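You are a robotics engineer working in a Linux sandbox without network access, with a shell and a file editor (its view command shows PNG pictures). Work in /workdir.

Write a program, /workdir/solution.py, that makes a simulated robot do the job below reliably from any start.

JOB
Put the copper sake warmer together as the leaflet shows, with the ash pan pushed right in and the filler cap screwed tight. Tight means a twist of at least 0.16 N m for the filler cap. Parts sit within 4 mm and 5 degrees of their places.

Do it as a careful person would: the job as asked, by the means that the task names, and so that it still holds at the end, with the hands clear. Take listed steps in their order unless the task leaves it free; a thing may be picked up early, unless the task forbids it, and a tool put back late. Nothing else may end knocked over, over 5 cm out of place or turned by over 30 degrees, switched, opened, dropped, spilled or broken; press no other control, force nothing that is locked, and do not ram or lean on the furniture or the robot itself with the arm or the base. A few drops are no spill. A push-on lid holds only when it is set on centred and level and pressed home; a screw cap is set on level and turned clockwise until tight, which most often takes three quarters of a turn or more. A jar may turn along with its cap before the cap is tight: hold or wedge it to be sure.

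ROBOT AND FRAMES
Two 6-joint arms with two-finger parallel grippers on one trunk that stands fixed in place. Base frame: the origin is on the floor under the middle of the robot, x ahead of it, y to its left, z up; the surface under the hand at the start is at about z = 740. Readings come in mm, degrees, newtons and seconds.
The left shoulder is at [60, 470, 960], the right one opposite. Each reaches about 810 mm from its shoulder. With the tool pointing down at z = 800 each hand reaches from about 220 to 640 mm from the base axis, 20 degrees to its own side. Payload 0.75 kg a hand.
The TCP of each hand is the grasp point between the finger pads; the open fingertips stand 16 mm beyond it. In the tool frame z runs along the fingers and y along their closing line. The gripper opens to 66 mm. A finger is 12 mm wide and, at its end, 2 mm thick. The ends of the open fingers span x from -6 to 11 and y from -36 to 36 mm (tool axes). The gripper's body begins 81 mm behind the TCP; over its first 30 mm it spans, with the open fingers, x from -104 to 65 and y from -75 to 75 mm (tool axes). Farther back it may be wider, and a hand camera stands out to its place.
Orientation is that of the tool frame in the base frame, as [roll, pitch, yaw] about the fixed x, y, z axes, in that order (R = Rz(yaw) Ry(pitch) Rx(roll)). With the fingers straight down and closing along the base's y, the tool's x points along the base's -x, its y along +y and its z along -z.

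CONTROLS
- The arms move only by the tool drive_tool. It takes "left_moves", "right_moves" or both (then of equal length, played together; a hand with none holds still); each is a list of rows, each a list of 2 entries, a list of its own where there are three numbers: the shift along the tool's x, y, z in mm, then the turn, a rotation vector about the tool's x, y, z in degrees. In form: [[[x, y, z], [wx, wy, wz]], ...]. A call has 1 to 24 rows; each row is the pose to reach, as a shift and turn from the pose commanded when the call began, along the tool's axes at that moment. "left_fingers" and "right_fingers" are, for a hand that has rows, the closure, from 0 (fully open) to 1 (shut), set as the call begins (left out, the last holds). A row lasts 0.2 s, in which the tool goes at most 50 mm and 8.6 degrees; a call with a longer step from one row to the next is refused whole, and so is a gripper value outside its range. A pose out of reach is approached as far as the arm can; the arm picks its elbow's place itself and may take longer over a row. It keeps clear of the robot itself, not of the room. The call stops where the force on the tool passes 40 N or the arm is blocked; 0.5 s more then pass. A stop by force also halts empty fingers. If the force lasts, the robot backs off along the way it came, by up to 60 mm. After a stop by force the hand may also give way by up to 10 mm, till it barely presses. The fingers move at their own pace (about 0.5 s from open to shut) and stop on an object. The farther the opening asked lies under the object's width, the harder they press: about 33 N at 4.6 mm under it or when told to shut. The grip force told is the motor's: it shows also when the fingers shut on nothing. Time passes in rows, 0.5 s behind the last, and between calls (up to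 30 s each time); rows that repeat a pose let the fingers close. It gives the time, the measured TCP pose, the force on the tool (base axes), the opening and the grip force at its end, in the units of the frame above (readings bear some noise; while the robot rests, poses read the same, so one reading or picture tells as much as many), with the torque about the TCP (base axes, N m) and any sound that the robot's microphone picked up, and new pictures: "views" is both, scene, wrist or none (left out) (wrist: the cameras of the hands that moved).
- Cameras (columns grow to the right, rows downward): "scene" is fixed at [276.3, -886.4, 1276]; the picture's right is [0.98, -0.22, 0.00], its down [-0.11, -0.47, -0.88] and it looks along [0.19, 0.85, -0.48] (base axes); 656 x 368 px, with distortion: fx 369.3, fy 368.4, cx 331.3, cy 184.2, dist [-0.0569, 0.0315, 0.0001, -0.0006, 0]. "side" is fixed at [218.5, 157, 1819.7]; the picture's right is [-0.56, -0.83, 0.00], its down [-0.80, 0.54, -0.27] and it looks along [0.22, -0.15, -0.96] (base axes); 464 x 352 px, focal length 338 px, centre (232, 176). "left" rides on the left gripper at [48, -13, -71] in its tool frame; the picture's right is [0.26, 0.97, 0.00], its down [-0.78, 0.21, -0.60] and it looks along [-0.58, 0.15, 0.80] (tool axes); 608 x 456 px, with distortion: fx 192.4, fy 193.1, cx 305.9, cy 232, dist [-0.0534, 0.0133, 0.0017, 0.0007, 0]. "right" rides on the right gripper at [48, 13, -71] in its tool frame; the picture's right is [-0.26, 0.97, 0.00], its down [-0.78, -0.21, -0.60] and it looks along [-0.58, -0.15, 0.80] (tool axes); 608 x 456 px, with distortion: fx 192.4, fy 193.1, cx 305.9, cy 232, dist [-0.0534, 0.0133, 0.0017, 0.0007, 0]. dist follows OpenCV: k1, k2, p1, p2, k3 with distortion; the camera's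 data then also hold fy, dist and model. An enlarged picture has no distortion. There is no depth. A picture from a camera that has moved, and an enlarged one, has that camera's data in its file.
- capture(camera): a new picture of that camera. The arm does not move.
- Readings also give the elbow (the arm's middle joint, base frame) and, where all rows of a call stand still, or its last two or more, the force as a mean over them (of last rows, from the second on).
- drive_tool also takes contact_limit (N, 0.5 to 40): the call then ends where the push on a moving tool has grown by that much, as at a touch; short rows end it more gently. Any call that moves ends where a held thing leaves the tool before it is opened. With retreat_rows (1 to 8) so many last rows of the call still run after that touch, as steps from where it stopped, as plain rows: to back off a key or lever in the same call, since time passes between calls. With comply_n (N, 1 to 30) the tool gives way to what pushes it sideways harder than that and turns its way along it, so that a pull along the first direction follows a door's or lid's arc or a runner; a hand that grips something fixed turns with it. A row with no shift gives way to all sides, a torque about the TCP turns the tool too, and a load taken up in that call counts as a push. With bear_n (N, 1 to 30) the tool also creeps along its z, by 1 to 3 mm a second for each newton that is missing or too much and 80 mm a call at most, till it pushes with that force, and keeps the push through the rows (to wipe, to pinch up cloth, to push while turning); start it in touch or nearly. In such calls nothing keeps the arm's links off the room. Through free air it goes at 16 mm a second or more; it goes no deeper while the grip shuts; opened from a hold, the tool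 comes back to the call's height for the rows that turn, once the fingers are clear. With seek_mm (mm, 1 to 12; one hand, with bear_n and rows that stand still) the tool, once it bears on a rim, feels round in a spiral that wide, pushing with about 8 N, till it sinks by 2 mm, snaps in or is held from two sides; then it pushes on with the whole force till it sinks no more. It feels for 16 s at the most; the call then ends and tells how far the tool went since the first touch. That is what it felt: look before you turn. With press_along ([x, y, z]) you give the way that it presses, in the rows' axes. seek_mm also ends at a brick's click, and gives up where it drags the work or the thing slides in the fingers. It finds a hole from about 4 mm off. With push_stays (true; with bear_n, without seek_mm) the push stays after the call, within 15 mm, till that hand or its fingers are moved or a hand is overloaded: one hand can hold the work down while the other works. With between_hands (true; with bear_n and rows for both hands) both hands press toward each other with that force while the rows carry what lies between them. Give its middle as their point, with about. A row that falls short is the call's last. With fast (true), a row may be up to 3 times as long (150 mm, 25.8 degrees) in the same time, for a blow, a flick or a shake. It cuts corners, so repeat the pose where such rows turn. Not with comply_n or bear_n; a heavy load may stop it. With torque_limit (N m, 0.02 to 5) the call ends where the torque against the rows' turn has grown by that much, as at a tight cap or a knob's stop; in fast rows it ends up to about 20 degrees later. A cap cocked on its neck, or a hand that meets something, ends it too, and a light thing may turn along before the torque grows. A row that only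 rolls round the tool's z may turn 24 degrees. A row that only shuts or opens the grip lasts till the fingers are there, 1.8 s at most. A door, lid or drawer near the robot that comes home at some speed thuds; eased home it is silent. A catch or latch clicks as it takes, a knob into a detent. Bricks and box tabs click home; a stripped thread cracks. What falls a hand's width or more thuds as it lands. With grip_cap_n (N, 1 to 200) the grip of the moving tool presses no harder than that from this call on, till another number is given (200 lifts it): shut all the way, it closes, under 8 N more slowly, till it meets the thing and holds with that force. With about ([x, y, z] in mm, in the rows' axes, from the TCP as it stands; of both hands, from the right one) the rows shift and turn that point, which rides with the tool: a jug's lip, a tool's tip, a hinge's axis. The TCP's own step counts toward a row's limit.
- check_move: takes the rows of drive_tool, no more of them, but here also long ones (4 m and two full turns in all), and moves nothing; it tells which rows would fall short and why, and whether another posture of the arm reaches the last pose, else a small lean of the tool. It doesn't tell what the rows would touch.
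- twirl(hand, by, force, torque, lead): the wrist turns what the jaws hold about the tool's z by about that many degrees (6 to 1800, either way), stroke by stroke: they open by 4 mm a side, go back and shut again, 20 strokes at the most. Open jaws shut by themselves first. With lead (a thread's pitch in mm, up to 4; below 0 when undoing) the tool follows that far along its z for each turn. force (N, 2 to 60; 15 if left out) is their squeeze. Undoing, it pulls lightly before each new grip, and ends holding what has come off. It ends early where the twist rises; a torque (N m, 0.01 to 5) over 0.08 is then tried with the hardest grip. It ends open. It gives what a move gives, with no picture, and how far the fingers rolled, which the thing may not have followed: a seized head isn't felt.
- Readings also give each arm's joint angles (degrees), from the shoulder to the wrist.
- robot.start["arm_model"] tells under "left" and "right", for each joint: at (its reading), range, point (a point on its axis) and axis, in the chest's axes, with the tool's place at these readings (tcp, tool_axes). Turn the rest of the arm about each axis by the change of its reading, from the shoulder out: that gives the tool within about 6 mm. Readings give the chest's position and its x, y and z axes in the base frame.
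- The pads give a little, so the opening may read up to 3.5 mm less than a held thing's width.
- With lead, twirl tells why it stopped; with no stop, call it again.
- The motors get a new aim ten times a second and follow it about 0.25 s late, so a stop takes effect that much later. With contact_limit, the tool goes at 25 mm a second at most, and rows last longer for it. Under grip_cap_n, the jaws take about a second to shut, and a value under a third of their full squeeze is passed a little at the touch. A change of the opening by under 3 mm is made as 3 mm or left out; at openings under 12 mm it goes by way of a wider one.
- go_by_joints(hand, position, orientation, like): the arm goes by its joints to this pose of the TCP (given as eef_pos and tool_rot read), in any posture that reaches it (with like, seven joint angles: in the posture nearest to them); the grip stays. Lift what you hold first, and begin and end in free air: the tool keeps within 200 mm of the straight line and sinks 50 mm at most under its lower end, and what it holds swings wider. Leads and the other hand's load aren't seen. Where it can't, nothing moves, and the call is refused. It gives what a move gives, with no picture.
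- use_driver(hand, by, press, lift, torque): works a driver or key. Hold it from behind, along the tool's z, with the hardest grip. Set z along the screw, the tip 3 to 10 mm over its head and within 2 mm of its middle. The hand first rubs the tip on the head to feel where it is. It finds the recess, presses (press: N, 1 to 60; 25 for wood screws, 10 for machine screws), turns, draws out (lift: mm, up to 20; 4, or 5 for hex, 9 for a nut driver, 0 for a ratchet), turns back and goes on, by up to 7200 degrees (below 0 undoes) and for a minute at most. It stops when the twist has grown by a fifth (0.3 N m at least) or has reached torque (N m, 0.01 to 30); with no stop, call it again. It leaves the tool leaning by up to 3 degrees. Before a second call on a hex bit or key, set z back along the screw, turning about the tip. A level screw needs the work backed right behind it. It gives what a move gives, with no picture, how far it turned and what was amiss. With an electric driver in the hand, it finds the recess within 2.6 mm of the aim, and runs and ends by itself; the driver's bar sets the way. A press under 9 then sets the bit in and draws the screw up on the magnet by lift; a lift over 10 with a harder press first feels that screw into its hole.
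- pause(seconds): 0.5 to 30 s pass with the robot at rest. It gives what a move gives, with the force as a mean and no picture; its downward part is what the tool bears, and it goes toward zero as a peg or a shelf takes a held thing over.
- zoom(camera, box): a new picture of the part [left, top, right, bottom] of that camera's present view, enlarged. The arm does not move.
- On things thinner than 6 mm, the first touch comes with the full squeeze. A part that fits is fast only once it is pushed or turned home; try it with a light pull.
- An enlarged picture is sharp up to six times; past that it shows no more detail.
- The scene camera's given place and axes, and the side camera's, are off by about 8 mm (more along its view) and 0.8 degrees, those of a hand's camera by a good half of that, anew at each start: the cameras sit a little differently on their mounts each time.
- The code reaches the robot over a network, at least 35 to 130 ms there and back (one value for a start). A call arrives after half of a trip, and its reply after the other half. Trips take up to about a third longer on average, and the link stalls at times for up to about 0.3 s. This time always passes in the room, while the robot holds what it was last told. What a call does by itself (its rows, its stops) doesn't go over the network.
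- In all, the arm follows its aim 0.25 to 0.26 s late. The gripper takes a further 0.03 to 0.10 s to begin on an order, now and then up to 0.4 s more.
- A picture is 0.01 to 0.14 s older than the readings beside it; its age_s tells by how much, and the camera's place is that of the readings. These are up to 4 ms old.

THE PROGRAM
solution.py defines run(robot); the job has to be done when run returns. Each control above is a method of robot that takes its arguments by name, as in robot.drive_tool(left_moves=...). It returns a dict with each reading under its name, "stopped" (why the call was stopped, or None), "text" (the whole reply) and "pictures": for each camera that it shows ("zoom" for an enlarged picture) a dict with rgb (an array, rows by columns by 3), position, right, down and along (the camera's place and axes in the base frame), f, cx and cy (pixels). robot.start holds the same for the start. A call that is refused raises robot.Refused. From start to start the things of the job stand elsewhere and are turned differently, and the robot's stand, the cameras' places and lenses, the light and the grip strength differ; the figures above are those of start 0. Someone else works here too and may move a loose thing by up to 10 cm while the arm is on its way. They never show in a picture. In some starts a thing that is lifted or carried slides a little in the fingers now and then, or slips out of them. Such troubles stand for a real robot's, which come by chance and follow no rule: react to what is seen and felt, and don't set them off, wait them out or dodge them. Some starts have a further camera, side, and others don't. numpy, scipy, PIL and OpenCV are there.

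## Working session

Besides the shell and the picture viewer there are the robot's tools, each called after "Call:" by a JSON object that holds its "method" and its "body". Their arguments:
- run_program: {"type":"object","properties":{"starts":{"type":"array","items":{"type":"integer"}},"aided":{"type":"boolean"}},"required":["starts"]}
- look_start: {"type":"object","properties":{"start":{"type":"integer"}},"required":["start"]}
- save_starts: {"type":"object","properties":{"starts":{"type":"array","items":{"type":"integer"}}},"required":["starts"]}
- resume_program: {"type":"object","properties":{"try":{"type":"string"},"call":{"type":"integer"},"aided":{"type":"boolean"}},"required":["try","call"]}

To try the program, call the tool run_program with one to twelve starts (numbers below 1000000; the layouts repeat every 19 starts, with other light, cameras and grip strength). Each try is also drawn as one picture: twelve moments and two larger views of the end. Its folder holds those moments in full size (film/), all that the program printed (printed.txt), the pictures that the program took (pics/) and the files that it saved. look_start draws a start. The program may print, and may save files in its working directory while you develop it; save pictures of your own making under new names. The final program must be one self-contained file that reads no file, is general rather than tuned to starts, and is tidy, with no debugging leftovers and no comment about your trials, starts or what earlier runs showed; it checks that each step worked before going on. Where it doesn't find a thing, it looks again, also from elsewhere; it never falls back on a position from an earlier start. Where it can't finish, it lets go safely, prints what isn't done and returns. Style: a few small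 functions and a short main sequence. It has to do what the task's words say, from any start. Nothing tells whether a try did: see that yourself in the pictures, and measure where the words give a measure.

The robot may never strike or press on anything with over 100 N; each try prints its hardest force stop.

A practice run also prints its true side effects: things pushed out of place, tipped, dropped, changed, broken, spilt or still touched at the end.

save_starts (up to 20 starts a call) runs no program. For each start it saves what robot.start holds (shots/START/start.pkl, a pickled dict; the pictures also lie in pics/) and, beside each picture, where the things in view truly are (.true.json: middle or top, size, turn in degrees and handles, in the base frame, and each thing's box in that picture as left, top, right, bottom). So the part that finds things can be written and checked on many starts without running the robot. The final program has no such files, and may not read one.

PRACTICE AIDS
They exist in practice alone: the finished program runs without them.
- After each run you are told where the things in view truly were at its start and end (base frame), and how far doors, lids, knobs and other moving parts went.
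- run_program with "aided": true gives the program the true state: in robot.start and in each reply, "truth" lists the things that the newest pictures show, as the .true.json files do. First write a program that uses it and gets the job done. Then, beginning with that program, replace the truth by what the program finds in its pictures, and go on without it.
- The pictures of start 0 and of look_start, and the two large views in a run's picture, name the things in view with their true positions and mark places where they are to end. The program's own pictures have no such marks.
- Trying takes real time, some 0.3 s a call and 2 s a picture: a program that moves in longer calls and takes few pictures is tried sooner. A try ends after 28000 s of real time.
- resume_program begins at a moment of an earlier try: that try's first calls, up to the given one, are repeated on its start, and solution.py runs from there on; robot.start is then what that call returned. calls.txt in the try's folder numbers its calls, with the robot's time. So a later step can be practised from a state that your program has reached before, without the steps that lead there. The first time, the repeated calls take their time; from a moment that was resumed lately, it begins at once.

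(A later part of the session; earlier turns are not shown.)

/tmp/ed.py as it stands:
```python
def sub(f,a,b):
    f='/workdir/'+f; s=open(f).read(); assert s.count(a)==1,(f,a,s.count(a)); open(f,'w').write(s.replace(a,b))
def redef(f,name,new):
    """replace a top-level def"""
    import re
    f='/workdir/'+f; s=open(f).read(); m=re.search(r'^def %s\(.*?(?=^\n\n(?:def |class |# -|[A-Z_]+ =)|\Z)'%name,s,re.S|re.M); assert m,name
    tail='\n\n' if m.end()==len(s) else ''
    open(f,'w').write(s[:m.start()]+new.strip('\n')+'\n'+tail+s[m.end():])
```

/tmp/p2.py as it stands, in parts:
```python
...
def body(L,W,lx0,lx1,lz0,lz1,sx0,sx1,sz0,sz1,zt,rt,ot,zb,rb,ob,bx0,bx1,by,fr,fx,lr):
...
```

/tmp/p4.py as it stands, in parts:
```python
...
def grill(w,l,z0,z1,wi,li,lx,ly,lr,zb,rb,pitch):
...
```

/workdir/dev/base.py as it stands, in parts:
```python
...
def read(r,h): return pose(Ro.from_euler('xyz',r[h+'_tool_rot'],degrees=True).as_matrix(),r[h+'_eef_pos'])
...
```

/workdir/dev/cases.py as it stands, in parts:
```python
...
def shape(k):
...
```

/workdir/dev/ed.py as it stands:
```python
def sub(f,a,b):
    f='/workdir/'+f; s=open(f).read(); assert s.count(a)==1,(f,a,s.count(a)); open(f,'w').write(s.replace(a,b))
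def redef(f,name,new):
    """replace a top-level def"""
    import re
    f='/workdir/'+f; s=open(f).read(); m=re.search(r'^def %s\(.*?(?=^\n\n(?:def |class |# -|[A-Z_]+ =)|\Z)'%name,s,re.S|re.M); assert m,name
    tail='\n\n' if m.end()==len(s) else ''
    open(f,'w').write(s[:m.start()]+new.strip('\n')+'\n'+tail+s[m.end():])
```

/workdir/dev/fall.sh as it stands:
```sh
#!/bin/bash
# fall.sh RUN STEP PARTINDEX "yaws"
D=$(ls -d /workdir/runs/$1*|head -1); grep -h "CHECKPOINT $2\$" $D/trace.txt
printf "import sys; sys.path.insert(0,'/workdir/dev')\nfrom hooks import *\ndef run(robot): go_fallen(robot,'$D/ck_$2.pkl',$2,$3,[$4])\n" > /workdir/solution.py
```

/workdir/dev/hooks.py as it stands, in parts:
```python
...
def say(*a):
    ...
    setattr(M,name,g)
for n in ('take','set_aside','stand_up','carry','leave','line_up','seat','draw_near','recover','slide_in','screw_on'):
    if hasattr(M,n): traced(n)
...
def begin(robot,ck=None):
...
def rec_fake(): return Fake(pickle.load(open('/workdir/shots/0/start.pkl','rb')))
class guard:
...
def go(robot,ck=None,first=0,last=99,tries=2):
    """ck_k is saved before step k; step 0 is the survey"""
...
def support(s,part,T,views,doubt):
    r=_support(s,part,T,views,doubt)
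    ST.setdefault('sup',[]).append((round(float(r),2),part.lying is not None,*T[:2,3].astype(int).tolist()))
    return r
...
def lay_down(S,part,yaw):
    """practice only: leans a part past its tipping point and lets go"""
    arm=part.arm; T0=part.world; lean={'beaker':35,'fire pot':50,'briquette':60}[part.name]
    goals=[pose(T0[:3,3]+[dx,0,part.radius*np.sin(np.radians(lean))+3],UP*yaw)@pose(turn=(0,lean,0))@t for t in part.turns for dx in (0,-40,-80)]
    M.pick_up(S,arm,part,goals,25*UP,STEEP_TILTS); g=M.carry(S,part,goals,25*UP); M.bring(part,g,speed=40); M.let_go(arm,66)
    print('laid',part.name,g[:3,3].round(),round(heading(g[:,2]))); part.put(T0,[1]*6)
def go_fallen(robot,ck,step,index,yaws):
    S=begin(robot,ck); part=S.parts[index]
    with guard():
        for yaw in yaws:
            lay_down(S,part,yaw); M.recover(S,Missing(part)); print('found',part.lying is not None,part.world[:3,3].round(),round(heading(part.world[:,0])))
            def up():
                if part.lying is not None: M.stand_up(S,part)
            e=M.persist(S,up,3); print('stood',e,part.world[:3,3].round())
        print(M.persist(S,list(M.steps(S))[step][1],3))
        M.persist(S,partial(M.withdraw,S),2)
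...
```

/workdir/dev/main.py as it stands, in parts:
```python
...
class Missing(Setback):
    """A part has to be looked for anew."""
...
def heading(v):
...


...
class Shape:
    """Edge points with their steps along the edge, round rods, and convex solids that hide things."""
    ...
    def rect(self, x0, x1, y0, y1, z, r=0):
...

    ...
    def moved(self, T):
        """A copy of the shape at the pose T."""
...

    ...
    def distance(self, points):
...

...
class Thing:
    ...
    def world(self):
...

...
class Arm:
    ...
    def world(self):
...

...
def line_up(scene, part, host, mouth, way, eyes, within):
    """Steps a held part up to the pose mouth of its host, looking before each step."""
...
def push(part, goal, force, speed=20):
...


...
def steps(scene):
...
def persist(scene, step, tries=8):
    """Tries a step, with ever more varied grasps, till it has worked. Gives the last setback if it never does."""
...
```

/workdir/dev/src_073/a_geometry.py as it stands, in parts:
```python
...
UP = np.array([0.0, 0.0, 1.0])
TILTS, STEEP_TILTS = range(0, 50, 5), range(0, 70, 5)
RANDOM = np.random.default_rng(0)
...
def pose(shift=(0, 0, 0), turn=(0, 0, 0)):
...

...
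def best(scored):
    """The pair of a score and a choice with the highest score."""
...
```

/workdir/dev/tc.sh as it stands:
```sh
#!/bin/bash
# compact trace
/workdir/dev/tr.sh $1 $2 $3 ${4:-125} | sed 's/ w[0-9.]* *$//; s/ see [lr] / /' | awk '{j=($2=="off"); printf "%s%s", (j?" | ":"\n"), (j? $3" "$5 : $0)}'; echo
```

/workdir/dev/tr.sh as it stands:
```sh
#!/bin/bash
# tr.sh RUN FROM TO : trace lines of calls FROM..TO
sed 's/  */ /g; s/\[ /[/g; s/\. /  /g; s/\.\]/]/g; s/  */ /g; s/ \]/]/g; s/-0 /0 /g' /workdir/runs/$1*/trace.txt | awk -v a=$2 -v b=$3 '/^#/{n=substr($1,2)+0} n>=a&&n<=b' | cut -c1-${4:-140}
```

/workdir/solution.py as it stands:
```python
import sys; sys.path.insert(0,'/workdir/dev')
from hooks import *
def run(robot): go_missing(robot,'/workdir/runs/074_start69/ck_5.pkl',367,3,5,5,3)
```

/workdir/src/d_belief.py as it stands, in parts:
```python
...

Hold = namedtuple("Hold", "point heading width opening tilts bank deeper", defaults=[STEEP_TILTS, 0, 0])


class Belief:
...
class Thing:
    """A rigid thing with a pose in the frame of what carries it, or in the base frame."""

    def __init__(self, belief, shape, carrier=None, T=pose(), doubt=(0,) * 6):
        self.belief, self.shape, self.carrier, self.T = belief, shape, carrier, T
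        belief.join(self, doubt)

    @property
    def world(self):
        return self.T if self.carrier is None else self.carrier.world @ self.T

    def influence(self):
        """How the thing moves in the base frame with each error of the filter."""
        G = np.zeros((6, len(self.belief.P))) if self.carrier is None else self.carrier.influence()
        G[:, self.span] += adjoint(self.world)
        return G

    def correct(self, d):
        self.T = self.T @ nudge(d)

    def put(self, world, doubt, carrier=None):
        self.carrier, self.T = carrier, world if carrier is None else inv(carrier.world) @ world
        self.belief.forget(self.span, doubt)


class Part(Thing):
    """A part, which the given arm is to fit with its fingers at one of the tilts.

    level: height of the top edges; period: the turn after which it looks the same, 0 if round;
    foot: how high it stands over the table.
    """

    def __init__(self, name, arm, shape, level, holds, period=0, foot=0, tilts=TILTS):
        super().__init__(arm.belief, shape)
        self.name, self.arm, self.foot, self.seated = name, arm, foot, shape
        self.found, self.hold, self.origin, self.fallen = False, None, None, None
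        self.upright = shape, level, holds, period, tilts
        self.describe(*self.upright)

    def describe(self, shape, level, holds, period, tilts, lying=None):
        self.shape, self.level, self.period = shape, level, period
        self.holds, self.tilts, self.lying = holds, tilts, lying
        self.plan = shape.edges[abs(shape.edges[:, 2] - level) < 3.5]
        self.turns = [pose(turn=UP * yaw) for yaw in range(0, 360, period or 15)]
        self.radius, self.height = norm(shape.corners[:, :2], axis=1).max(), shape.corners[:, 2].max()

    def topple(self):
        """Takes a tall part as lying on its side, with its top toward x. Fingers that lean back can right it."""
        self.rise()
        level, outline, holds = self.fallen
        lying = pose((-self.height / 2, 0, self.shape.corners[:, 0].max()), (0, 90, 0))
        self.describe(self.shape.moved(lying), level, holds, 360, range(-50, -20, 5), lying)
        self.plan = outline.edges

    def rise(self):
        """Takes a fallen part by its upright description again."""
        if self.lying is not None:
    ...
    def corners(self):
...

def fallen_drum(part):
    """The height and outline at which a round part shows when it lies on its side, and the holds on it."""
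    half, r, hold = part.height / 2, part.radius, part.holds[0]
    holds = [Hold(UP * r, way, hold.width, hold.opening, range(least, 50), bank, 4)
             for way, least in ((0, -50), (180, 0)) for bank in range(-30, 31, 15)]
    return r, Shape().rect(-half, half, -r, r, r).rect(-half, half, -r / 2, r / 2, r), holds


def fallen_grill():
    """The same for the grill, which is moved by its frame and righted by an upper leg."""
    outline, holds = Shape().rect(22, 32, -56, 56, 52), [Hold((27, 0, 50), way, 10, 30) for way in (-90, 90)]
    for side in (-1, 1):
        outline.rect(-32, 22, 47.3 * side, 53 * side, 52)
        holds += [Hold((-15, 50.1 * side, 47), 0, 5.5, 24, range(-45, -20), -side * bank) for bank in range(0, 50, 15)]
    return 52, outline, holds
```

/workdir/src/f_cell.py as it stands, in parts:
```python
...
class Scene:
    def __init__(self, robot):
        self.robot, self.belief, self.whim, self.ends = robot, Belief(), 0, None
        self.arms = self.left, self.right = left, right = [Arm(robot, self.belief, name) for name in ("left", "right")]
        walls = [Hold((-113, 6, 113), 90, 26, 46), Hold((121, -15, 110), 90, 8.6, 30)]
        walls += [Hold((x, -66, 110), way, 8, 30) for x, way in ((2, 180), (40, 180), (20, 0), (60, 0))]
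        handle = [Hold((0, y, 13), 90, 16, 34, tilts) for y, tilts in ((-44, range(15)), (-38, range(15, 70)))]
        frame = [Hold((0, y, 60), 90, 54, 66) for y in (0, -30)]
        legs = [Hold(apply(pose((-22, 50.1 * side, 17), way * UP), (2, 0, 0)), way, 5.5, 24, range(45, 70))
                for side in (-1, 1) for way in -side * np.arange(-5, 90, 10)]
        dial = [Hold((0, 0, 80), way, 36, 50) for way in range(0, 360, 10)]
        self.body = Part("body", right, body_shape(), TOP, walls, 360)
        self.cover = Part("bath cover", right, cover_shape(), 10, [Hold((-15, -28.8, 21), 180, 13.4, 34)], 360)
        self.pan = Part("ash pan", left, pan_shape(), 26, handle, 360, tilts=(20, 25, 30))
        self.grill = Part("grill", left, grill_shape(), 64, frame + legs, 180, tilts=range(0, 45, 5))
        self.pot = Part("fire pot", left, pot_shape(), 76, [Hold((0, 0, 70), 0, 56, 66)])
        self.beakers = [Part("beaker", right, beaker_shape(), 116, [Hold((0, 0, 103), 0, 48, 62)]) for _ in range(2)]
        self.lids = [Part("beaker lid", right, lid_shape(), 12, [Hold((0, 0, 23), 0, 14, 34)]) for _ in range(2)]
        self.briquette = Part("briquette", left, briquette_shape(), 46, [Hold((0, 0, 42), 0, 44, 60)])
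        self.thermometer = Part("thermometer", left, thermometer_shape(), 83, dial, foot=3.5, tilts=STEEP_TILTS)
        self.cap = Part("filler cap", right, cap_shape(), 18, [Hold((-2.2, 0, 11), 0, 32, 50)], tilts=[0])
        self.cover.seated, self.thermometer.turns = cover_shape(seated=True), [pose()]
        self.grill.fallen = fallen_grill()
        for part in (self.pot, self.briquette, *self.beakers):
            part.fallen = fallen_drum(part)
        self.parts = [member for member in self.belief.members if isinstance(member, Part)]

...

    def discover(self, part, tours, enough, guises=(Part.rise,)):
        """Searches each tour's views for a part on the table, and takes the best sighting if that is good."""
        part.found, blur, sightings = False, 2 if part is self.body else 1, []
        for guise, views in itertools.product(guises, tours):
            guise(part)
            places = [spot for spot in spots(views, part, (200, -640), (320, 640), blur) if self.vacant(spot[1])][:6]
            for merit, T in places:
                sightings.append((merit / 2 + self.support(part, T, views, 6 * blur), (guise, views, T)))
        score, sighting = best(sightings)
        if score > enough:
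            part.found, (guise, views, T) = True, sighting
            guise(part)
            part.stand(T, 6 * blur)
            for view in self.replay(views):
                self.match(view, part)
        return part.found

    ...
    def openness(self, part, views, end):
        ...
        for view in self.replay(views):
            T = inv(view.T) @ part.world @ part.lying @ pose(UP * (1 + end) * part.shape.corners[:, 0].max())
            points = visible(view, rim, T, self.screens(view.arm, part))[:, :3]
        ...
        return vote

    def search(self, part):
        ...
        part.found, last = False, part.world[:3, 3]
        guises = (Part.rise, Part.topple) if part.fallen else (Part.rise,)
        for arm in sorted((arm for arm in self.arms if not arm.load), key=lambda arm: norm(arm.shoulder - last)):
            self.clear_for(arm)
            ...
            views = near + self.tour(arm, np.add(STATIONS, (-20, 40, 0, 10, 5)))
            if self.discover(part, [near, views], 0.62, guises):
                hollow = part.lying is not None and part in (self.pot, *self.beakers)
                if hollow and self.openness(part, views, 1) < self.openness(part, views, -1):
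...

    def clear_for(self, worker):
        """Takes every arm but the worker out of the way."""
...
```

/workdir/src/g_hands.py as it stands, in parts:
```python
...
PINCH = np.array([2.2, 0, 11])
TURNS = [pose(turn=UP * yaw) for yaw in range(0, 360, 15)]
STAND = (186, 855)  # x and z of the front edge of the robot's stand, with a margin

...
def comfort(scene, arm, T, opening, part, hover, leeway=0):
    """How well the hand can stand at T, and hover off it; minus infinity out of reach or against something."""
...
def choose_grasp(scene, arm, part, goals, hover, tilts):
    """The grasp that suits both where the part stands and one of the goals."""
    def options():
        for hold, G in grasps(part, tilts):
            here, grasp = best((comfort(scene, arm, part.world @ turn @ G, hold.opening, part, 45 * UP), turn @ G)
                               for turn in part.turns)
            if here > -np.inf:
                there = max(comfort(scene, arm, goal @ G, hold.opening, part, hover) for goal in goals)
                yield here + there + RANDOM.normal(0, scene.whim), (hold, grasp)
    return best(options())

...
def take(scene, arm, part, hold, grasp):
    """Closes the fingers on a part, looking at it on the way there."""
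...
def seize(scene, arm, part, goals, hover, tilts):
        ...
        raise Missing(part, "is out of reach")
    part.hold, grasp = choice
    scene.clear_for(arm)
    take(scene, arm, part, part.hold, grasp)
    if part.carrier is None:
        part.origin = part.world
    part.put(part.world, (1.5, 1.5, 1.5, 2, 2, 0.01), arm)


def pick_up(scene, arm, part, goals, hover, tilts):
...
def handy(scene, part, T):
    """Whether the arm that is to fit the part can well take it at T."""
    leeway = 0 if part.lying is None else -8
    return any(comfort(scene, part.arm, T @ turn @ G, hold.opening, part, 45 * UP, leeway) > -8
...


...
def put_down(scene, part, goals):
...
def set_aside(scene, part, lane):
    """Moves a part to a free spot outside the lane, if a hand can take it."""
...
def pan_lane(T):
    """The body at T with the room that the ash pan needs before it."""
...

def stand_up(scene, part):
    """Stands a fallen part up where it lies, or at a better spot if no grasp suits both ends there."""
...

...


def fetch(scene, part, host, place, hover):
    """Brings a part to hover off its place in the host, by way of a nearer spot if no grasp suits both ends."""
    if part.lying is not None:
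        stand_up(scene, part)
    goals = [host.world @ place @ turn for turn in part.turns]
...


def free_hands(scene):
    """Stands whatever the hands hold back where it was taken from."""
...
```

View /workdir/runs/075_start69/film.png

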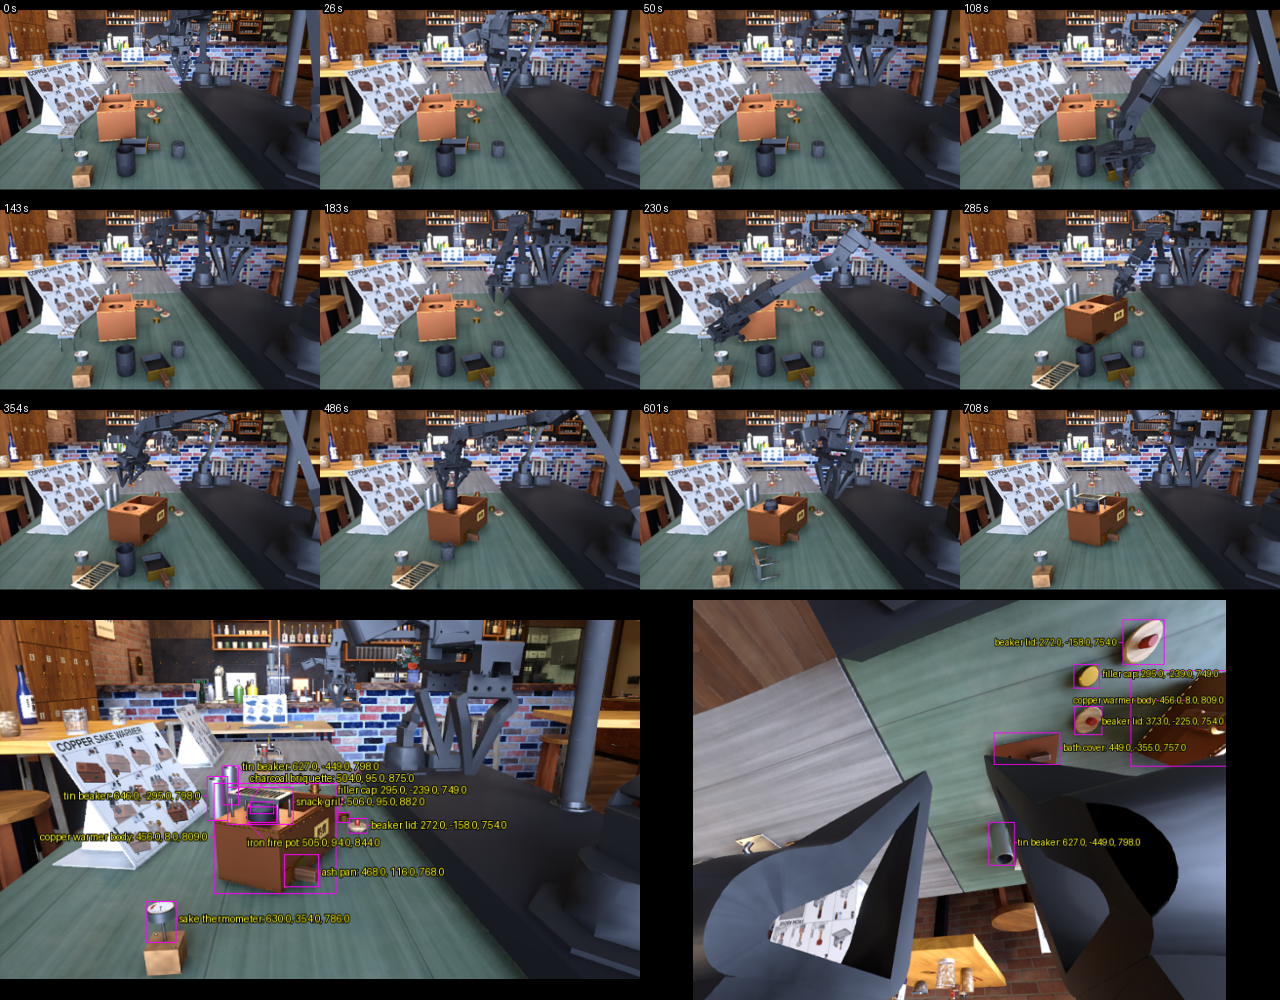

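```bash
cd /workdir/dev; python3 - <<'EOF'
from ed import *
sub('dev/hooks.py', "'briquette':60}[part.name]", "'briquette':60,'grill':38}[part.name]")
sub('dev/hooks.py', "part.radius*np.sin(np.radians(lean))+3]", "min(27,part.radius)*np.sin(np.radians(lean))+3]")
EOF
./fall.sh 074_start71 5 3 "90,270,0,180"
```

```text
#307 CHECKPOINT 5
```

Call:
{"method": "resume_program", "body": {"try": "074_start71", "call": 307}}

```text
start 71: the program ran to its end; ended at 559 s after 62 calls; force stops 0; side effects: none; picture: runs/076_start71/film.png
truly, at the start (base frame, mm): copper warmer body middle [628.0, -80.0, 809.0], turned -77.0 degrees; ash pan middle [478.0, 185.0, 755.0], turned -71.0 degrees; iron fire pot middle [554.0, 313.0, 778.0], turned -72.0 degrees; charcoal briquette middle [327.0, 233.0, 763.0], turned -59.0 degrees; snack grill middle [690.0, 204.0, 772.0], turned 18.0 degrees; bath cover middle [423.0, -345.0, 757.0], turned -89.0 degrees; tin beaker middle [554.0, -303.0, 798.0], turned -82.0 degrees; beaker lid middle [377.0, -33.0, 754.0], turned -75.0 degrees; tin beaker middle [699.0, -417.0, 798.0], turned -123.0 degrees; beaker lid middle [397.0, -132.0, 754.0], turned -68.0 degrees; sake thermometer middle [629.0, 354.0, 786.0], turned -90.0 degrees; filler cap middle [450.0, -5.0, 749.0], turned -107.0 degrees
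truly, at the end (base frame, mm): copper warmer body middle [459.0, -23.0, 809.0], turned -121.0 degrees; ash pan middle [472.0, 85.0, 768.0], turned -121.0 degrees; iron fire pot middle [509.0, 63.0, 844.0], turned -102.0 degrees; charcoal briquette middle [509.0, 63.0, 875.0], turned -59.0 degrees; snack grill middle [662.0, 296.0, 772.0], turned -101.0 degrees; bath cover middle [423.0, -345.0, 757.0], turned -89.0 degrees; tin beaker middle [554.0, -303.0, 798.0], turned -82.0 degrees; beaker lid middle [257.0, -102.0, 754.0], turned -15.0 degrees; tin beaker middle [699.0, -417.0, 798.0], turned -123.0 degrees; beaker lid middle [338.0, -219.0, 754.0], turned -67.0 degrees; sake thermometer middle [629.0, 354.0, 786.0], turned -90.0 degrees; filler cap middle [279.0, -179.0, 749.0], turned -62.0 degrees
laid grill [650. 206. 760.] 90
#326 the grill is not where it was
FAILED Setback('the grill is not to be found')
```

```bash
cd /workdir; dev/tc.sh 076_start71 316 369 190 | cut -c1-220; python3 -c "
import cv2
im=cv2.imread('/workdir/runs/076_start71/film.png'); cv2.imwrite('/tmp/a.png',im[400:])"
```

```text
#316 grip 0 -> 4.7
#317 mv l [0 0 60] miss [-0.8 4.4 -1 0.5 0.5 0.3] F [8 -4 -9]
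#318 grill 0.77 n55 [0.6 0.1 -0.7 -0.4 -0.2 0.8]
#318 carry grill
#319 mv l [0 0 164] miss [0.9 1.5 -1.9 -0.1 0.1 -0.3] F [4 -2 -6]
#320 mv l [-26 -24 1] miss [-0.9 1 0.6 -0.2 0.1 0.6] F [-17 11 -5]
#321 mv l [-25 -25 0] miss [2 -0.1 1 0.2 -0.1 0.1] F [-5 2 -2]
#322 mv l [-2 0 -172] miss [-0.3 -1.7 1.2 0.1 -0.2 0.1] F [2 -1 3]
#323 mv l [0 2 -26] miss [0.4 -1.4 2.2 0.1 -0.4 -0.2] F [0 -1 5]
#324 mv l [0 0 0] miss [0.3 0.7 -2.2 0 0.1 0] F [2 -1 3]
#325 grip 66 -> 66.0
#326 mv l [-11 -2 43] miss [0.6 1.6 -3 -0.1 -0.1 -0.3] F [16 -10 -5]
#326 SETBACK the grill is not where it was
#326 recover
#327 mv l [0 0 0] miss [-0.9 0 0.7 0 0 0] F [16 -9 -5]
#328 grip 66 -> 66.0
#329 mv l [-11 -2 43] miss [-1.5 -0.1 1 0 0.1 -0.2] F [14 -7 -3]
#337 discover grill 0.75 False [732 58] [(0.33, False, 630, 282), (0.32, False, 658, 284), (0.26, False, 694, 532), (0.21, False, 732, 58)]
#349 discover grill 0.62 False [306 492] [(0.33, True, 328, 492), (0.33, True, 306, 492), (0.33, False, 628, 282), (0.32, False, 658, 284)]
#350 mv l [-49 100 47] miss [1.5 0.6 -2.3 -0.6 -0.3 0.1] F [1 -1 -5]
#357 discover grill 0.75 False [650 60] [(0.33, False, 604, 90), (0.29, False, 610, 220), (0.25, False, 606, 188), (0.22, False, 368, -160)]
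#369 discover grill 0.62 False [614 236] [(0.39, True, 614, 236), (0.38, True, 632, 242), (0.35, True, 780, -194), (0.34, False, 610, 232)]
#369 File "/workdir/dev/hooks.py", line 62, in g
 say(name,*[x.name for x in a if hasattr(x,'name')],*['tilt%.0f hd%.0f'%(np.degrees(np.arccos(-x[2,2])),heading(x[:3,1])-90) for x in a if name=='take' and isinstance(x,np.ndarray)]); return
 ~^^^^^^^^
 File "/workdir/dev/main.py", line 1544, in recover
 scene.search(part)
 ~~~~~~~~~~~~^^^^^^
 File "/workdir/dev/main.py", line 985, in search
 raise Setback(f"the {part.name} is not to be found")
main.Setback: the grill is not to be found
```

View /tmp/a.png

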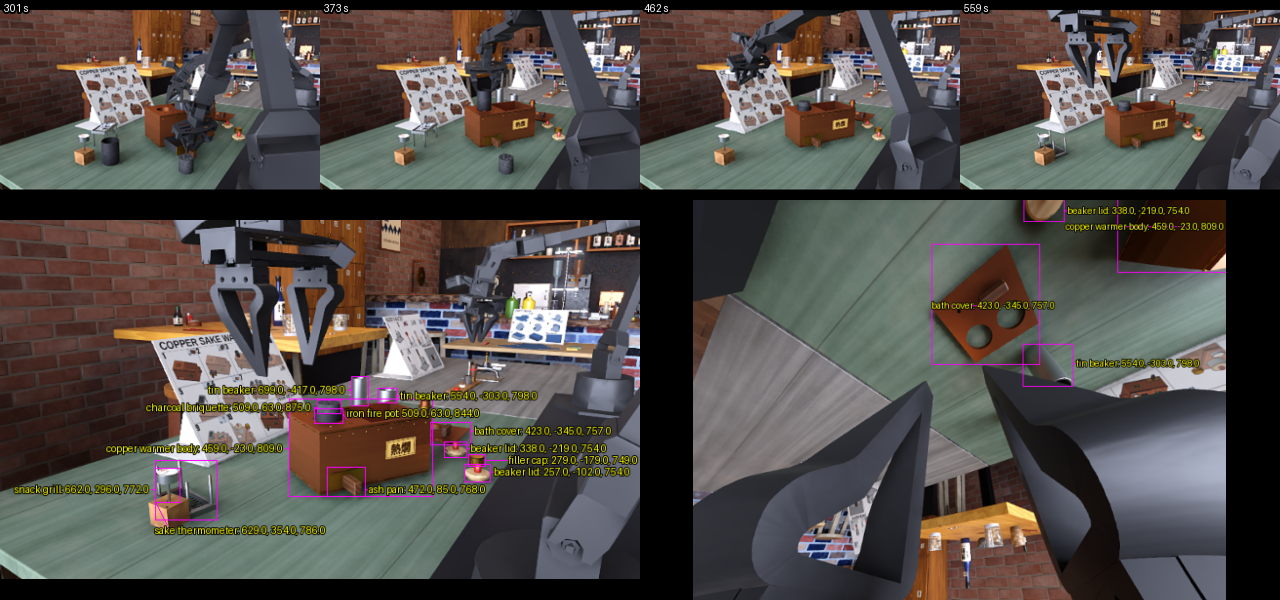

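```bash
cd /workdir/dev; cat > _e.py <<'EOF'
from ed import *
s=open('/workdir/src/d_belief.py').read()
s=s.replace('''defaults=[STEEP_TILTS, 0, 0])
''','''defaults=[STEEP_TILTS, 0, 0])
Stance = namedtuple("Stance", "frame level plan holds tilts period")
''')
a=s.index('class Part(Thing):'); b=s.index('    @property\n    def corners')
s=s[:a]+'''class Part(Thing):
    """A part, which the given arm is to fit with its fingers at one of the tilts.

    level: height of the top edges; period: the turn after which it looks the same, 0 if round;
    foot: how high it stands over the table. Its first stance is upright; each next one lies
    a quarter turn farther over, and fingers at that stance's tilts can turn it back.
    """

    def __init__(self, name, arm, shape, level, holds, period=0, foot=0, tilts=TILTS):
        super().__init__(arm.belief, shape)
        self.name, self.arm, self.foot, self.upright, self.seated = name, arm, foot, shape, shape
        self.found, self.hold, self.origin, self.fallen, self.frame = False, None, None, None, pose()
        self.stances = [Stance(pose(), level, shape.edges[abs(shape.edges[:, 2] - level) < 3.5], holds, tilts, period)]
        self.assume(0)

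    def assume(self, fallen):
        """Describes the part by the stance that lies so many quarter turns over."""
        if fallen != self.fallen:
            self.fallen, self.T = fallen, self.T @ self.frame @ inv(self.stances[fallen].frame)
            self.frame, self.level, self.plan, self.holds, self.tilts, self.period = self.stances[fallen]
            self.shape, self.turns = self.upright.moved(self.frame), TURNS[::self.period // 15 or 1]
            self.radius, self.height = norm(self.shape.corners[:, :2], axis=1).max(), self.shape.corners[:, 2].max()

'''+s[b:]
a=s.index('def fallen_drum')
s=s[:a]+'''def fallen_drum(part):
    """The stance of a tall round part on its side."""
    half, r, hold = part.height / 2, part.radius, part.holds[0]
    plan = Shape().rect(-half, half, -r, r, r).rect(-half, half, -r / 2, r / 2, r)
    holds = [Hold(UP * r, way, hold.width, hold.opening, range(least, 50), bank, 4)
             for way, least in ((0, -50), (180, 0)) for bank in range(-30, 31, 15)]
    yield Stance(pose((-half, 0, r), (0, 90, 0)), r, plan.edges, holds, BACK_TILTS, 360)


def fallen_grill():
    """The stances of the grill on its side and on its back. It is moved by its frame and turned over by a leg."""
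    ways = list(itertools.product((-1, 1), range(0, 50, 15)))
    plan = Shape().rect(22, 32, -56, 56, 52).rect(-32, 22, -53, -47.3, 52).rect(-32, 22, 47.3, 53, 52)
    frame = [Hold((27, 0, 50), way, 10, 30) for way in (-90, 90)]
    legs = [Hold((-15, 50.1 * side, 47), 0, 5.5, 24, range(-45, 0), -side * way) for side, way in ways]
    yield Stance(pose((-32, 0, 27), (0, 90, 0)), 52, plan.edges, frame + legs, BACK_TILTS, 360)
    plan = Shape().rect(-27, 27, -56, 56, 10).rect(-22, 22, -45.1, 45.1, 10)
    frame = [Hold(9 * UP, 90, 54, 66, range(40))]
    legs = [Hold((20, 50.1 * side, 47), 180 + side * way, 5.5, 24, range(45, 70)) for side, way in ways]
    yield Stance(pose(64 * UP, (0, 180, 0)), 10, plan.edges, frame + legs, range(45, 70, 5), 180)


'''
open('/workdir/src/d_belief.py','w').write(s)
sub('src/d_belief.py','''Hold = namedtuple(''','''TURNS = [pose(turn=UP * yaw) for yaw in range(0, 360, 15)]
Hold = namedtuple(''')
sub('src/g_hands.py', "TURNS = [pose(turn=UP * yaw) for yaw in range(0, 360, 15)]\n", "")
sub('src/a_geometry.py', "TILTS, STEEP_TILTS = range(0, 50, 5), range(0, 70, 5)", "TILTS, STEEP_TILTS, BACK_TILTS = range(0, 50, 5), range(0, 70, 5), range(-50, -20, 5)")
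sub('src/f_cell.py', '''        self.grill.fallen = fallen_grill()
        for part in (self.pot, self.briquette, *self.beakers):
            part.fallen = fallen_drum(part)
''', '''        self.grill.stances += fallen_grill()
        for part in (self.pot, self.briquette, *self.beakers):
            part.stances += fallen_drum(part)
''')
sub('src/f_cell.py', "enough, guises=(Part.rise,)):", "enough, stances=1):")
sub('src/f_cell.py', '''        for guise, views in itertools.product(guises, tours):
            guise(part)
''', '''        for fallen, views in itertools.product(range(stances), tours):
            part.assume(fallen)
''')
sub('src/f_cell.py', "6 * blur), (guise, views, T)))", "6 * blur), (fallen, views, T)))")
sub('src/f_cell.py', '''(guise, views, T) = True, sighting
            guise(part)
''', '''(fallen, views, T) = True, sighting
            part.assume(fallen)
''')
sub('src/f_cell.py', "part.world @ part.lying @ pose", "part.world @ part.frame @ pose")
sub('src/f_cell.py', "        guises = (Part.rise, Part.topple) if part.fallen else (Part.rise,)\n", "")
sub('src/f_cell.py', "0.62, guises):", "0.62, len(part.stances)):")
sub('src/f_cell.py', "hollow = part.lying is not None and", "hollow = part.fallen and")
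sub('src/g_hands.py', "leeway = 0 if part.lying is None else -8", "leeway = -8 if part.fallen else 0")
sub('src/g_hands.py', "    if part.lying is not None:\n        stand_up(scene, part)", "    while part.fallen:\n        turn_up(scene, part)")
redef('src/g_hands.py','stand_up','''
def turn_up(scene, part):
    """Turns a fallen part a quarter back where it lies, or at a better spot if no grasp suits both ends there."""
    turns = [turn @ part.stances[part.fallen - 1].frame @ inv(part.frame) for turn in TURNS]
    free_hands(scene)
    if choose_grasp(scene, part.arm, part, [part.world @ turn for turn in turns], 25 * UP, part.tilts)[0] == -np.inf:
        set_aside(scene, part, pan_lane(scene.body.world))
    pick_up(scene, part.arm, part, [part.world @ turn for turn in turns], 25 * UP, part.tilts)
    part.assume(part.fallen - 1)
    part.hold = part.hold._replace(point=UP * part.height / 2)
    part.put(part.world, (2, 2, 2, 3, 3, 0.01), part.arm)
    put_down(scene, part, [part.origin @ turn for turn in TURNS])
''')
sub('src/g_hands.py', '''            here, grasp = best((comfort(scene, arm, part.world @ turn @ G, hold.opening, part, 45 * UP), turn @ G)
                               for turn in part.turns)
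''', '''            here, turn = best((comfort(scene, arm, part.world @ turn @ G, hold.opening, part, 45 * UP), turn)
                              for turn in part.turns)
''')
sub('src/g_hands.py', "scene.whim), (hold, grasp)\n", "scene.whim), (hold, turn, G)\n")
sub('src/g_hands.py', '''    part.hold, grasp = choice
    scene.clear_for(arm)
    take(scene, arm, part, part.hold, grasp)
    if part.carrier is None:
        part.origin = part.world
    part.put(part.world, (1.5''', '''    part.hold, turn, grasp = choice
    scene.clear_for(arm)
    take(scene, arm, part, part.hold, turn @ grasp)
    if part.carrier is None:
        part.origin = part.world @ turn
    part.put(part.world @ turn, (1.5''')
sub('dev/hooks.py', "'set_aside','stand_up',", "'set_aside','turn_up',")
sub('dev/hooks.py', "round(float(r),2),part.lying is not None,", "round(float(r),2),part.fallen,")
sub('dev/hooks.py', "print('found',part.lying is not None,", "print('found',part.fallen,")
sub('dev/hooks.py', "if part.lying is not None: M.stand_up(S,part)", "while part.fallen: M.turn_up(S,part)")
EOF
python3 _e.py; awk 'length>120{print FILENAME":"FNR": "length": "$0}' ../src/*.py; grep -n "lying\|guise\|stand_up" ../src/*.py hooks.py; python3 -c "
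import hooks
S=hooks.Scene(hooks.rec_fake())
for p in S.parts: print(p.name,len(p.turns),len(p.stances),p.radius.round(1),p.height)
g=S.grill
for k in (1,2,0): g.assume(k); print(k,g.shape.corners.min(0).round(1),g.shape.corners.max(0).round(1),g.shape.distance(hooks.np.array([[0,0,5.],[27,0,27],[0,0,60]])).round(1))
"; ./fall.sh 074_start71 5 3 "90,270,0,180"
```

```text
../src/f_cell.py:129:        """Whether the front or back end of a lying part is its mouth, which has a deep shadow inside the rim."""
body 1 1 180.5 137.0
bath cover 1 1 96.0 33.3
ash pan 1 1 83.6 30.8
grill 2 3 62.2 64.0
fire pot 24 2 28.0 75.5
beaker 24 2 24.0 115.7
beaker 24 2 24.0 115.7
beaker lid 24 1 25.0 27.0
beaker lid 24 1 25.0 27.0
briquette 24 2 22.1 45.7
thermometer 1 1 18.0 83.0
filler cap 24 1 15.9 17.0
1 [-31.5 -56.    0. ] [32. 56. 54.] [22. -5. 22.]
2 [-27. -56.   0.] [27.  56.  63.5] [-5. 17. 50.]
0 [-27.  -56.    0.5] [27. 56. 64.] [49. 27. -4.]
#307 CHECKPOINT 5
```

Call:
{"method": "resume_program", "body": {"try": "074_start71", "call": 307}}

```text
start 71: the program ran to its end; ended at 1196 s after 401 calls; force stops 0; side effects: none; picture: runs/077_start71/film.png
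truly, at the start (base frame, mm): copper warmer body middle [628.0, -80.0, 809.0], turned -77.0 degrees; ash pan middle [478.0, 185.0, 755.0], turned -71.0 degrees; iron fire pot middle [554.0, 313.0, 778.0], turned -72.0 degrees; charcoal briquette middle [327.0, 233.0, 763.0], turned -59.0 degrees; snack grill middle [690.0, 204.0, 772.0], turned 18.0 degrees; bath cover middle [423.0, -345.0, 757.0], turned -89.0 degrees; tin beaker middle [554.0, -303.0, 798.0], turned -82.0 degrees; beaker lid middle [377.0, -33.0, 754.0], turned -75.0 degrees; tin beaker middle [699.0, -417.0, 798.0], turned -123.0 degrees; beaker lid middle [397.0, -132.0, 754.0], turned -68.0 degrees; sake thermometer middle [629.0, 354.0, 786.0], turned -90.0 degrees; filler cap middle [450.0, -5.0, 749.0], turned -107.0 degrees
truly, at the end (base frame, mm): copper warmer body middle [459.0, -23.0, 809.0], turned -121.0 degrees; ash pan middle [472.0, 85.0, 768.0], turned -121.0 degrees; iron fire pot middle [509.0, 63.0, 844.0], turned -102.0 degrees; charcoal briquette middle [509.0, 63.0, 875.0], turned -59.0 degrees; snack grill middle [511.0, 62.0, 882.0], turned -121.0 degrees; bath cover middle [423.0, -345.0, 757.0], turned -89.0 degrees; tin beaker middle [554.0, -303.0, 798.0], turned -82.0 degrees; beaker lid middle [257.0, -102.0, 754.0], turned -15.0 degrees; tin beaker middle [699.0, -417.0, 798.0], turned -123.0 degrees; beaker lid middle [338.0, -219.0, 754.0], turned -67.0 degrees; sake thermometer middle [629.0, 354.0, 786.0], turned -90.0 degrees; filler cap middle [279.0, -179.0, 749.0], turned -62.0 degrees
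laid grill [650. 206. 760.] 90
#326 the grill is not where it was
found 1 [646. 236. 740.] 87
stood None [646. 240. 740.]
laid grill [566. 240. 760.] -90
#394 the grill is not where it was
found 1 [565. 216. 740.] -88
stood None [536. 239. 740.]
laid grill [456. 239. 760.] 0
#476 the grill is not where it was
found 2 [517. 239. 740.] -2
stood None [515. 238. 740.]
laid grill [515. 238. 760.] 180
#564 the grill is not where it was
found 1 [504. 239. 740.] -180
#623 the grill is not where it was
stood None [496. 237. 740.]
None
```

```bash
cd /workdir; grep -a -E "discover|take|set_aside|turn_up|SETBACK|STOP|SHORT|SOUND| NO" runs/077_start71/trace.txt | cut -c1-170; dev/tc.sh 077_start71 606 626 150
```

```text
#307 take left grill tilt45 hd-25
#326 SETBACK the grill is not where it was
#337   discover grill 0.75 False [636. 530.] [(0.4, 0, 636, 530), (0.35, 0, 634, 232), (0.31, 0, 614, 314), (0.29, 0, 640, 294)]
#349   discover grill 0.62 True [646. 236.] [(0.58, 1, 644, 238), (0.58, 1, 644, 238), (0.57, 1, 626, 238), (0.4, 1, 642, 292)]
#349 turn_up grill
#349 take left grill tilt55 hd0
#371 take left grill tilt45 hd5
#394 SETBACK the grill is not where it was
#404   discover grill 0.75 False [758. 116.] [(0.37, 0, 544, 250), (0.3, 0, 738, 96), (0.27, 0, 558, 214), (0.26, 0, 614, 276)]
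#416   discover grill 0.62 True [565. 216.] [(0.65, 1, 564, 216), (0.64, 1, 564, 214), (0.4, 1, 564, 160), (0.38, 1, 568, 162)]
#416 turn_up grill
#416 set_aside grill
#416 take left grill tilt10 hd90
#435 take left grill tilt52 hd0
#457 take left grill tilt30 hd90
#476 SETBACK the grill is not where it was
#487   discover grill 0.75 False [594. 324.] [(0.38, 0, 500, 244), (0.38, 0, 500, 232), (0.33, 0, 612, -32), (0.33, 0, 604, 2)]
#499   discover grill 0.62 True [517. 239.] [(0.62, 2, 518, 240), (0.61, 2, 512, 240), (0.61, 2, 512, 230), (0.4, 1, 526, 240)]
#499 turn_up grill
#499 take left grill tilt45 hd-45
#519 turn_up grill
#519 take left grill tilt52 hd0
#545 take left grill tilt0 hd90
#564 SETBACK the grill is not where it was
#575   discover grill 0.75 False [564. -10.] [(0.34, 0, 504, 240), (0.33, 0, 578, -22), (0.33, 0, 564, -10), (0.3, 0, 480, 234)]
#587   discover grill 0.62 True [504. 239.] [(0.66, 1, 504, 242), (0.65, 1, 504, 242), (0.38, 2, 508, 234), (0.37, 2, 490, 240)]
#587 turn_up grill
#587 set_aside grill
#587 take left grill tilt15 hd90
#611 take left grill tilt52 hd0
#623   see l grill 0.37 n50 NO
#623 SETBACK the grill is not where it was
#639   discover grill 0.75 False [438. 176.] [(0.42, 0, 600, 48), (0.25, 0, 530, 532), (0.23, 0, 438, 176), (0.2, 0, 424, 86)]
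#651   discover grill 0.62 True [500. 238.] [(0.69, 1, 498, 240), (0.67, 1, 498, 240), (0.42, 0, 600, 48), (0.39, 2, 778, 96)]
#651 turn_up grill
#651 take left grill tilt42 hd0
#673 take left grill tilt15 hd90

#606 grill 0.81 n295 [0.2 -0.2 -0.2 -0.2 -0.1 0]
#607 mv l [1 1 -25] miss [0.6 -1 0.3 0.1 0 -0.1] F [-2 1 4]
#608 mv l [0 0 0] miss [0.1 0 -0.1 0.1 0 0] F [-1 0 4]
#609 grip 30 -> 30.1
#610 mv l [-8 5 44] miss [1.4 -2.2 1.6 -0.4 -0.4 -0.3] F [11 -8 -4]
#611 grill 0.67 n475 [0.7 0.6 0.2 0 0 0]
#611 take left grill tilt52 hd0
#612 grip 24 -> 24.2
#613 mv l [0 0 201] miss [0.3 2.5 2.7 0.1 0.1 0.4] F [-7 5 -5]
#614 mv l [-23 18 -1] miss [1.3 0.1 -2 -0.1 -0.1 0] F [11 -11 4]
#615 mv l [-24 17 1] miss [-0.7 1 0.6 0.1 0 0.3] F [8 -11 2]
#616 mv l [1 -1 -194] miss [1.6 -1.5 2.2 0.3 -0.2 -0.1] F [0 -2 4]
#617 grill 0.69 n214 [2.3 -0.2 0.7 0.2 -0.5 0]
#618 mv l [-1 0 -44] miss [0.8 -0.6 0.7 -0.3 -0.2 -0] F [-6 6 5]
#619 grill 0.81 n129 [0.6 -0.4 -0.6 -0.2 0 -0.2]
#620 mv l [22 14 -20] miss [0 -0.4 -0.9 -0.5 0.2 -0.1] F [-7 6 4]
#621 grip 0 -> 4.3
#622 mv l [0 0 60] miss [-1.9 1.5 -2.1 0.4 0.6 0] F [0 0 -9]
#623 grill 0.37 n50 NO
#623 SETBACK the grill is not where it was
#623 recover
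#623 carry grill
#624 mv l [0 0 194] miss [-1.2 1 -1 0.1 0 0.1] F [3 -3 -6]
#625 mv l [5 -3 1] miss [1.3 -2.5 -0.9 -0.3 0 -0.3] F [-6 5 -3]
#626 mv l [-1 3 -225] miss [1.3 -3.6 2.8 -0.5 -0.5 -0.3] F [-2 1 3]
```

```bash
cd /workdir; cat >> dev/hooks.py <<'EOF'
def go_jam(robot,ck,first,last,offsets):
    """practice only: skips the entry check, with the part off its mouth"""
    real=M.enter; offsets=list(offsets)
    def enter(scene,part,host,mouth,way,eyes,within,**k):
        o=offsets.pop(0) if offsets else None
        if o is None: return real(scene,part,host,mouth,way,eyes,within,**k)
        M.line_up(scene,part,host,pose((*o,0))@mouth,way,eyes,within); M.push(part,host.world@pose((*o,-4))@mouth,-2.5*UP,8); say('FORCED',o)
    M.enter=enter; go(robot,ck,first,last,5)
EOF
printf "import sys; sys.path.insert(0,'/workdir/dev')\nfrom hooks import *\ndef run(robot): go_jam(robot,'/workdir/runs/074_start75/ck_7.pkl',7,8,[(0,2.5),(-2,2),(0,-2.5),None,(2.5,0),(0,3.5),(-3,0)])\n" > solution.py
```

```text
(no output)
```

Call:
{"method": "resume_program", "body": {"try": "074_start75", "call": 398}}

```text
start 75: the program ran to its end; ended at 754 s after 110 calls; force stops 0; side effects: none; picture: runs/078_start75/film.png
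truly, at the start (base frame, mm): copper warmer body middle [592.0, -54.0, 809.0], turned -82.0 degrees; ash pan middle [387.0, 102.0, 755.0], turned -96.0 degrees; iron fire pot middle [516.0, 306.0, 778.0], turned -101.0 degrees; charcoal briquette middle [543.0, 194.0, 763.0], turned -109.0 degrees; snack grill middle [653.0, 243.0, 772.0], turned 4.0 degrees; bath cover middle [491.0, -398.0, 757.0], turned -91.0 degrees; tin beaker middle [635.0, -288.0, 798.0], turned -121.0 degrees; beaker lid middle [401.0, -77.0, 754.0], turned -60.0 degrees; tin beaker middle [632.0, -374.0, 798.0], turned -61.0 degrees; beaker lid middle [339.0, -176.0, 754.0], turned -83.0 degrees; sake thermometer middle [629.0, 354.0, 786.0], turned -90.0 degrees; filler cap middle [413.0, 11.0, 749.0], turned -105.0 degrees
truly, at the end (base frame, mm): copper warmer body middle [460.0, -31.0, 809.0], turned -113.0 degrees; ash pan middle [458.0, 78.0, 768.0], turned -113.0 degrees; iron fire pot middle [498.0, 62.0, 844.0], turned -124.0 degrees; charcoal briquette middle [499.0, 62.0, 875.0], turned -118.0 degrees; snack grill middle [500.0, 61.0, 882.0], turned -113.0 degrees; bath cover middle [450.0, -53.0, 876.0], turned -113.0 degrees; tin beaker middle [459.0, -93.0, 842.0], turned -97.0 degrees; beaker lid middle [261.0, -97.0, 754.0], turned 15.0 degrees; tin beaker middle [484.0, -31.0, 842.0], turned -23.0 degrees; beaker lid middle [340.0, -218.0, 754.0], turned -83.0 degrees; sake thermometer middle [629.0, 354.0, 786.0], turned -90.0 degrees; filler cap middle [280.0, -179.0, 749.0], turned -76.0 degrees
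#457 the beaker binds
#480 the beaker binds
```

```bash
cd /workdir; grep -a -E "FORCED|SETBACK|LEFT|DONE|STOP|SOUND" runs/078_start75/trace.txt | cut -c1-150; dev/tc.sh 078_start75 452 460 140;  dev/tc.sh 078_start75 475 482 140; cat solution.py
```

```text
#425 FORCED (0, 2.5)
#433 LEFT beaker [ 0.5  0.8  0.3  0.1  0.6 -0. ]
#433 DONE a beaker
#455 FORCED (-2, 2)
#457 SETBACK the beaker binds
#478 FORCED (0, -2.5)
#480 SETBACK the beaker binds
#506 LEFT beaker [-0.8  0.  -0.1 -0.4  0.4  0. ]
#506 DONE a beaker

#452 body 0.65 n58 [-0.2 0.1 0.1 0 0.1 0.1]
#452 beaker 0.84 n183 [0 0 0 0 0 -0]
#452 bath cover 0.79 n114 [-0.1 0 0 -0.2 0.1 -0] | 1.5 12.3
#453 mv r [1 0 -7] miss [-0.1 0.6 -0.4 -0.1 0 -0] F [1 1 3]
#454 body 0.66 n57 [-0.1 -0.1 0 0 0.1 0]
#454 beaker 0.84 n213 [0 0 0 0 0 -0]
#454 bath cover 0.76 n116 [0 -0.2 0.1 -0.1 0.1 -0] | 0.2 4.5
#455 mv r [0 -1 -9] miss [-1.4 -0.8 -0.6 -0.2 0.2 0] F [6 8 -0] w46.2 f2 
#455 FORCED (-2, 2)
#456 mv r [-2 0 -21] miss [4.4 4.9 18.9 1.9 -2.2 0.2] F [7 6 19] w46.2 f1  | 12.1 19.2
#457 mv r [-3 -5 32] miss [1.2 -0.6 -3.9 0.4 0.1 -0.1] F [-9 -9 -6]
#457 SETBACK the beaker binds
#457 recover
#458 mv r [-163 -372 47] miss [-0.9 -1.9 1.9 1.6 -0.7 -0.1] F [9 0 1]
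#459 mv l [56 -226 -14] miss [0.1 -1.4 -3.1 0.6 0.5 -0] F [-7 6 -3]
#460 mv l [55 -225 -11] miss [1.5 2.2 -5.4 0.6 0.1 -0.1] F [-13 17 -8]

#475 body 0.63 n83 [-0.1 0.1 0 0 0 0]
#475 beaker 0.80 n212 [0 0 0 0 0 -0]
#475 bath cover 0.71 n80 [0.2 -0.1 0.3 0.2 -0.1 0] | 1.4 -0.0
#476 mv r [0 -1 3] miss [-1.2 0 -0.5 0.2 0 -0.1] F [4 3 -8]
#477 body 0.65 n84 [0 -0.1 -0.1 0 0 -0]
#477 beaker 0.82 n212 [0 0 0 0 0 -0]
#477 bath cover 0.73 n78 [0.1 -0.1 0.1 0.2 0 0] | 1.2 1.5
#478 mv r [0 0 -5] miss [0.2 -0.3 3.7 0.1 -0.3 -0.1] F [3 3 9] w46.2 f2 
#478 FORCED (0, -2.5)
#479 mv r [2 -1 -25] miss [7.1 1.5 22.3 2.4 -2.1 -1.3] F [4 2 17] w45.9 f1  | 12.6 22.7
#480 mv r [-6 -2 28] miss [-1.4 1 0.8 -0.1 -0.1 0.1] F [1 1 -9]
#480 SETBACK the beaker binds
#480 recover
#481 mv r [-157 -373 43] miss [-1.7 1.8 0.9 1.5 -0.9 0.3] F [9 0 1]
#482 mv l [56 -226 -15] miss [3.3 0.9 -2.6 0.7 0.6 0.2] F [-6 7 -3]
import sys; sys.path.insert(0,'/workdir/dev')
from hooks import *
def run(robot): go_jam(robot,'/workdir/runs/074_start75/ck_7.pkl',7,8,[(0,2.5),(-2,2),(0,-2.5),None,(2.5,0),(0,3.5),(-3,0)])
```

```bash
cd /workdir; D=/workdir/runs/074_start72; grep -a "CHECKPOINT [357]$" $D/trace.txt; cat >> dev/hooks.py <<'EOF'
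def go_falls(robot,ck,plan):
    """practice only: plan = {step: (part index, yaws)}"""
    S=begin(robot,ck)
    with guard():
        for step in range(min(plan),max(plan)+1):
            index,yaws=plan.get(step,(0,[])); part=S.parts[index]
            for yaw in yaws:
                lay_down(S,part,yaw)
                def up():
                    if not up.done: up.done=True; raise Missing(part)
                    print('found',part.fallen,part.world[:3,3].round(),round(heading(part.world[:,0])))
                    while part.fallen: M.turn_up(S,part)
                up.done=False; print('stood',M.persist(S,up,5),part.world[:3,3].round())
            print(step,M.persist(S,list(M.steps(S))[step][1],4))
        M.persist(S,partial(M.withdraw,S),2)
EOF
printf "import sys; sys.path.insert(0,'/workdir/dev')\nfrom hooks import *\ndef run(robot): go_falls(robot,'$D/ck_3.pkl',{3:(4,[200]),5:(3,[135,225,315]),7:(5,[160])})\n" > solution.py
```

```text
#230 CHECKPOINT 3
#289 CHECKPOINT 5
#349 CHECKPOINT 7
```

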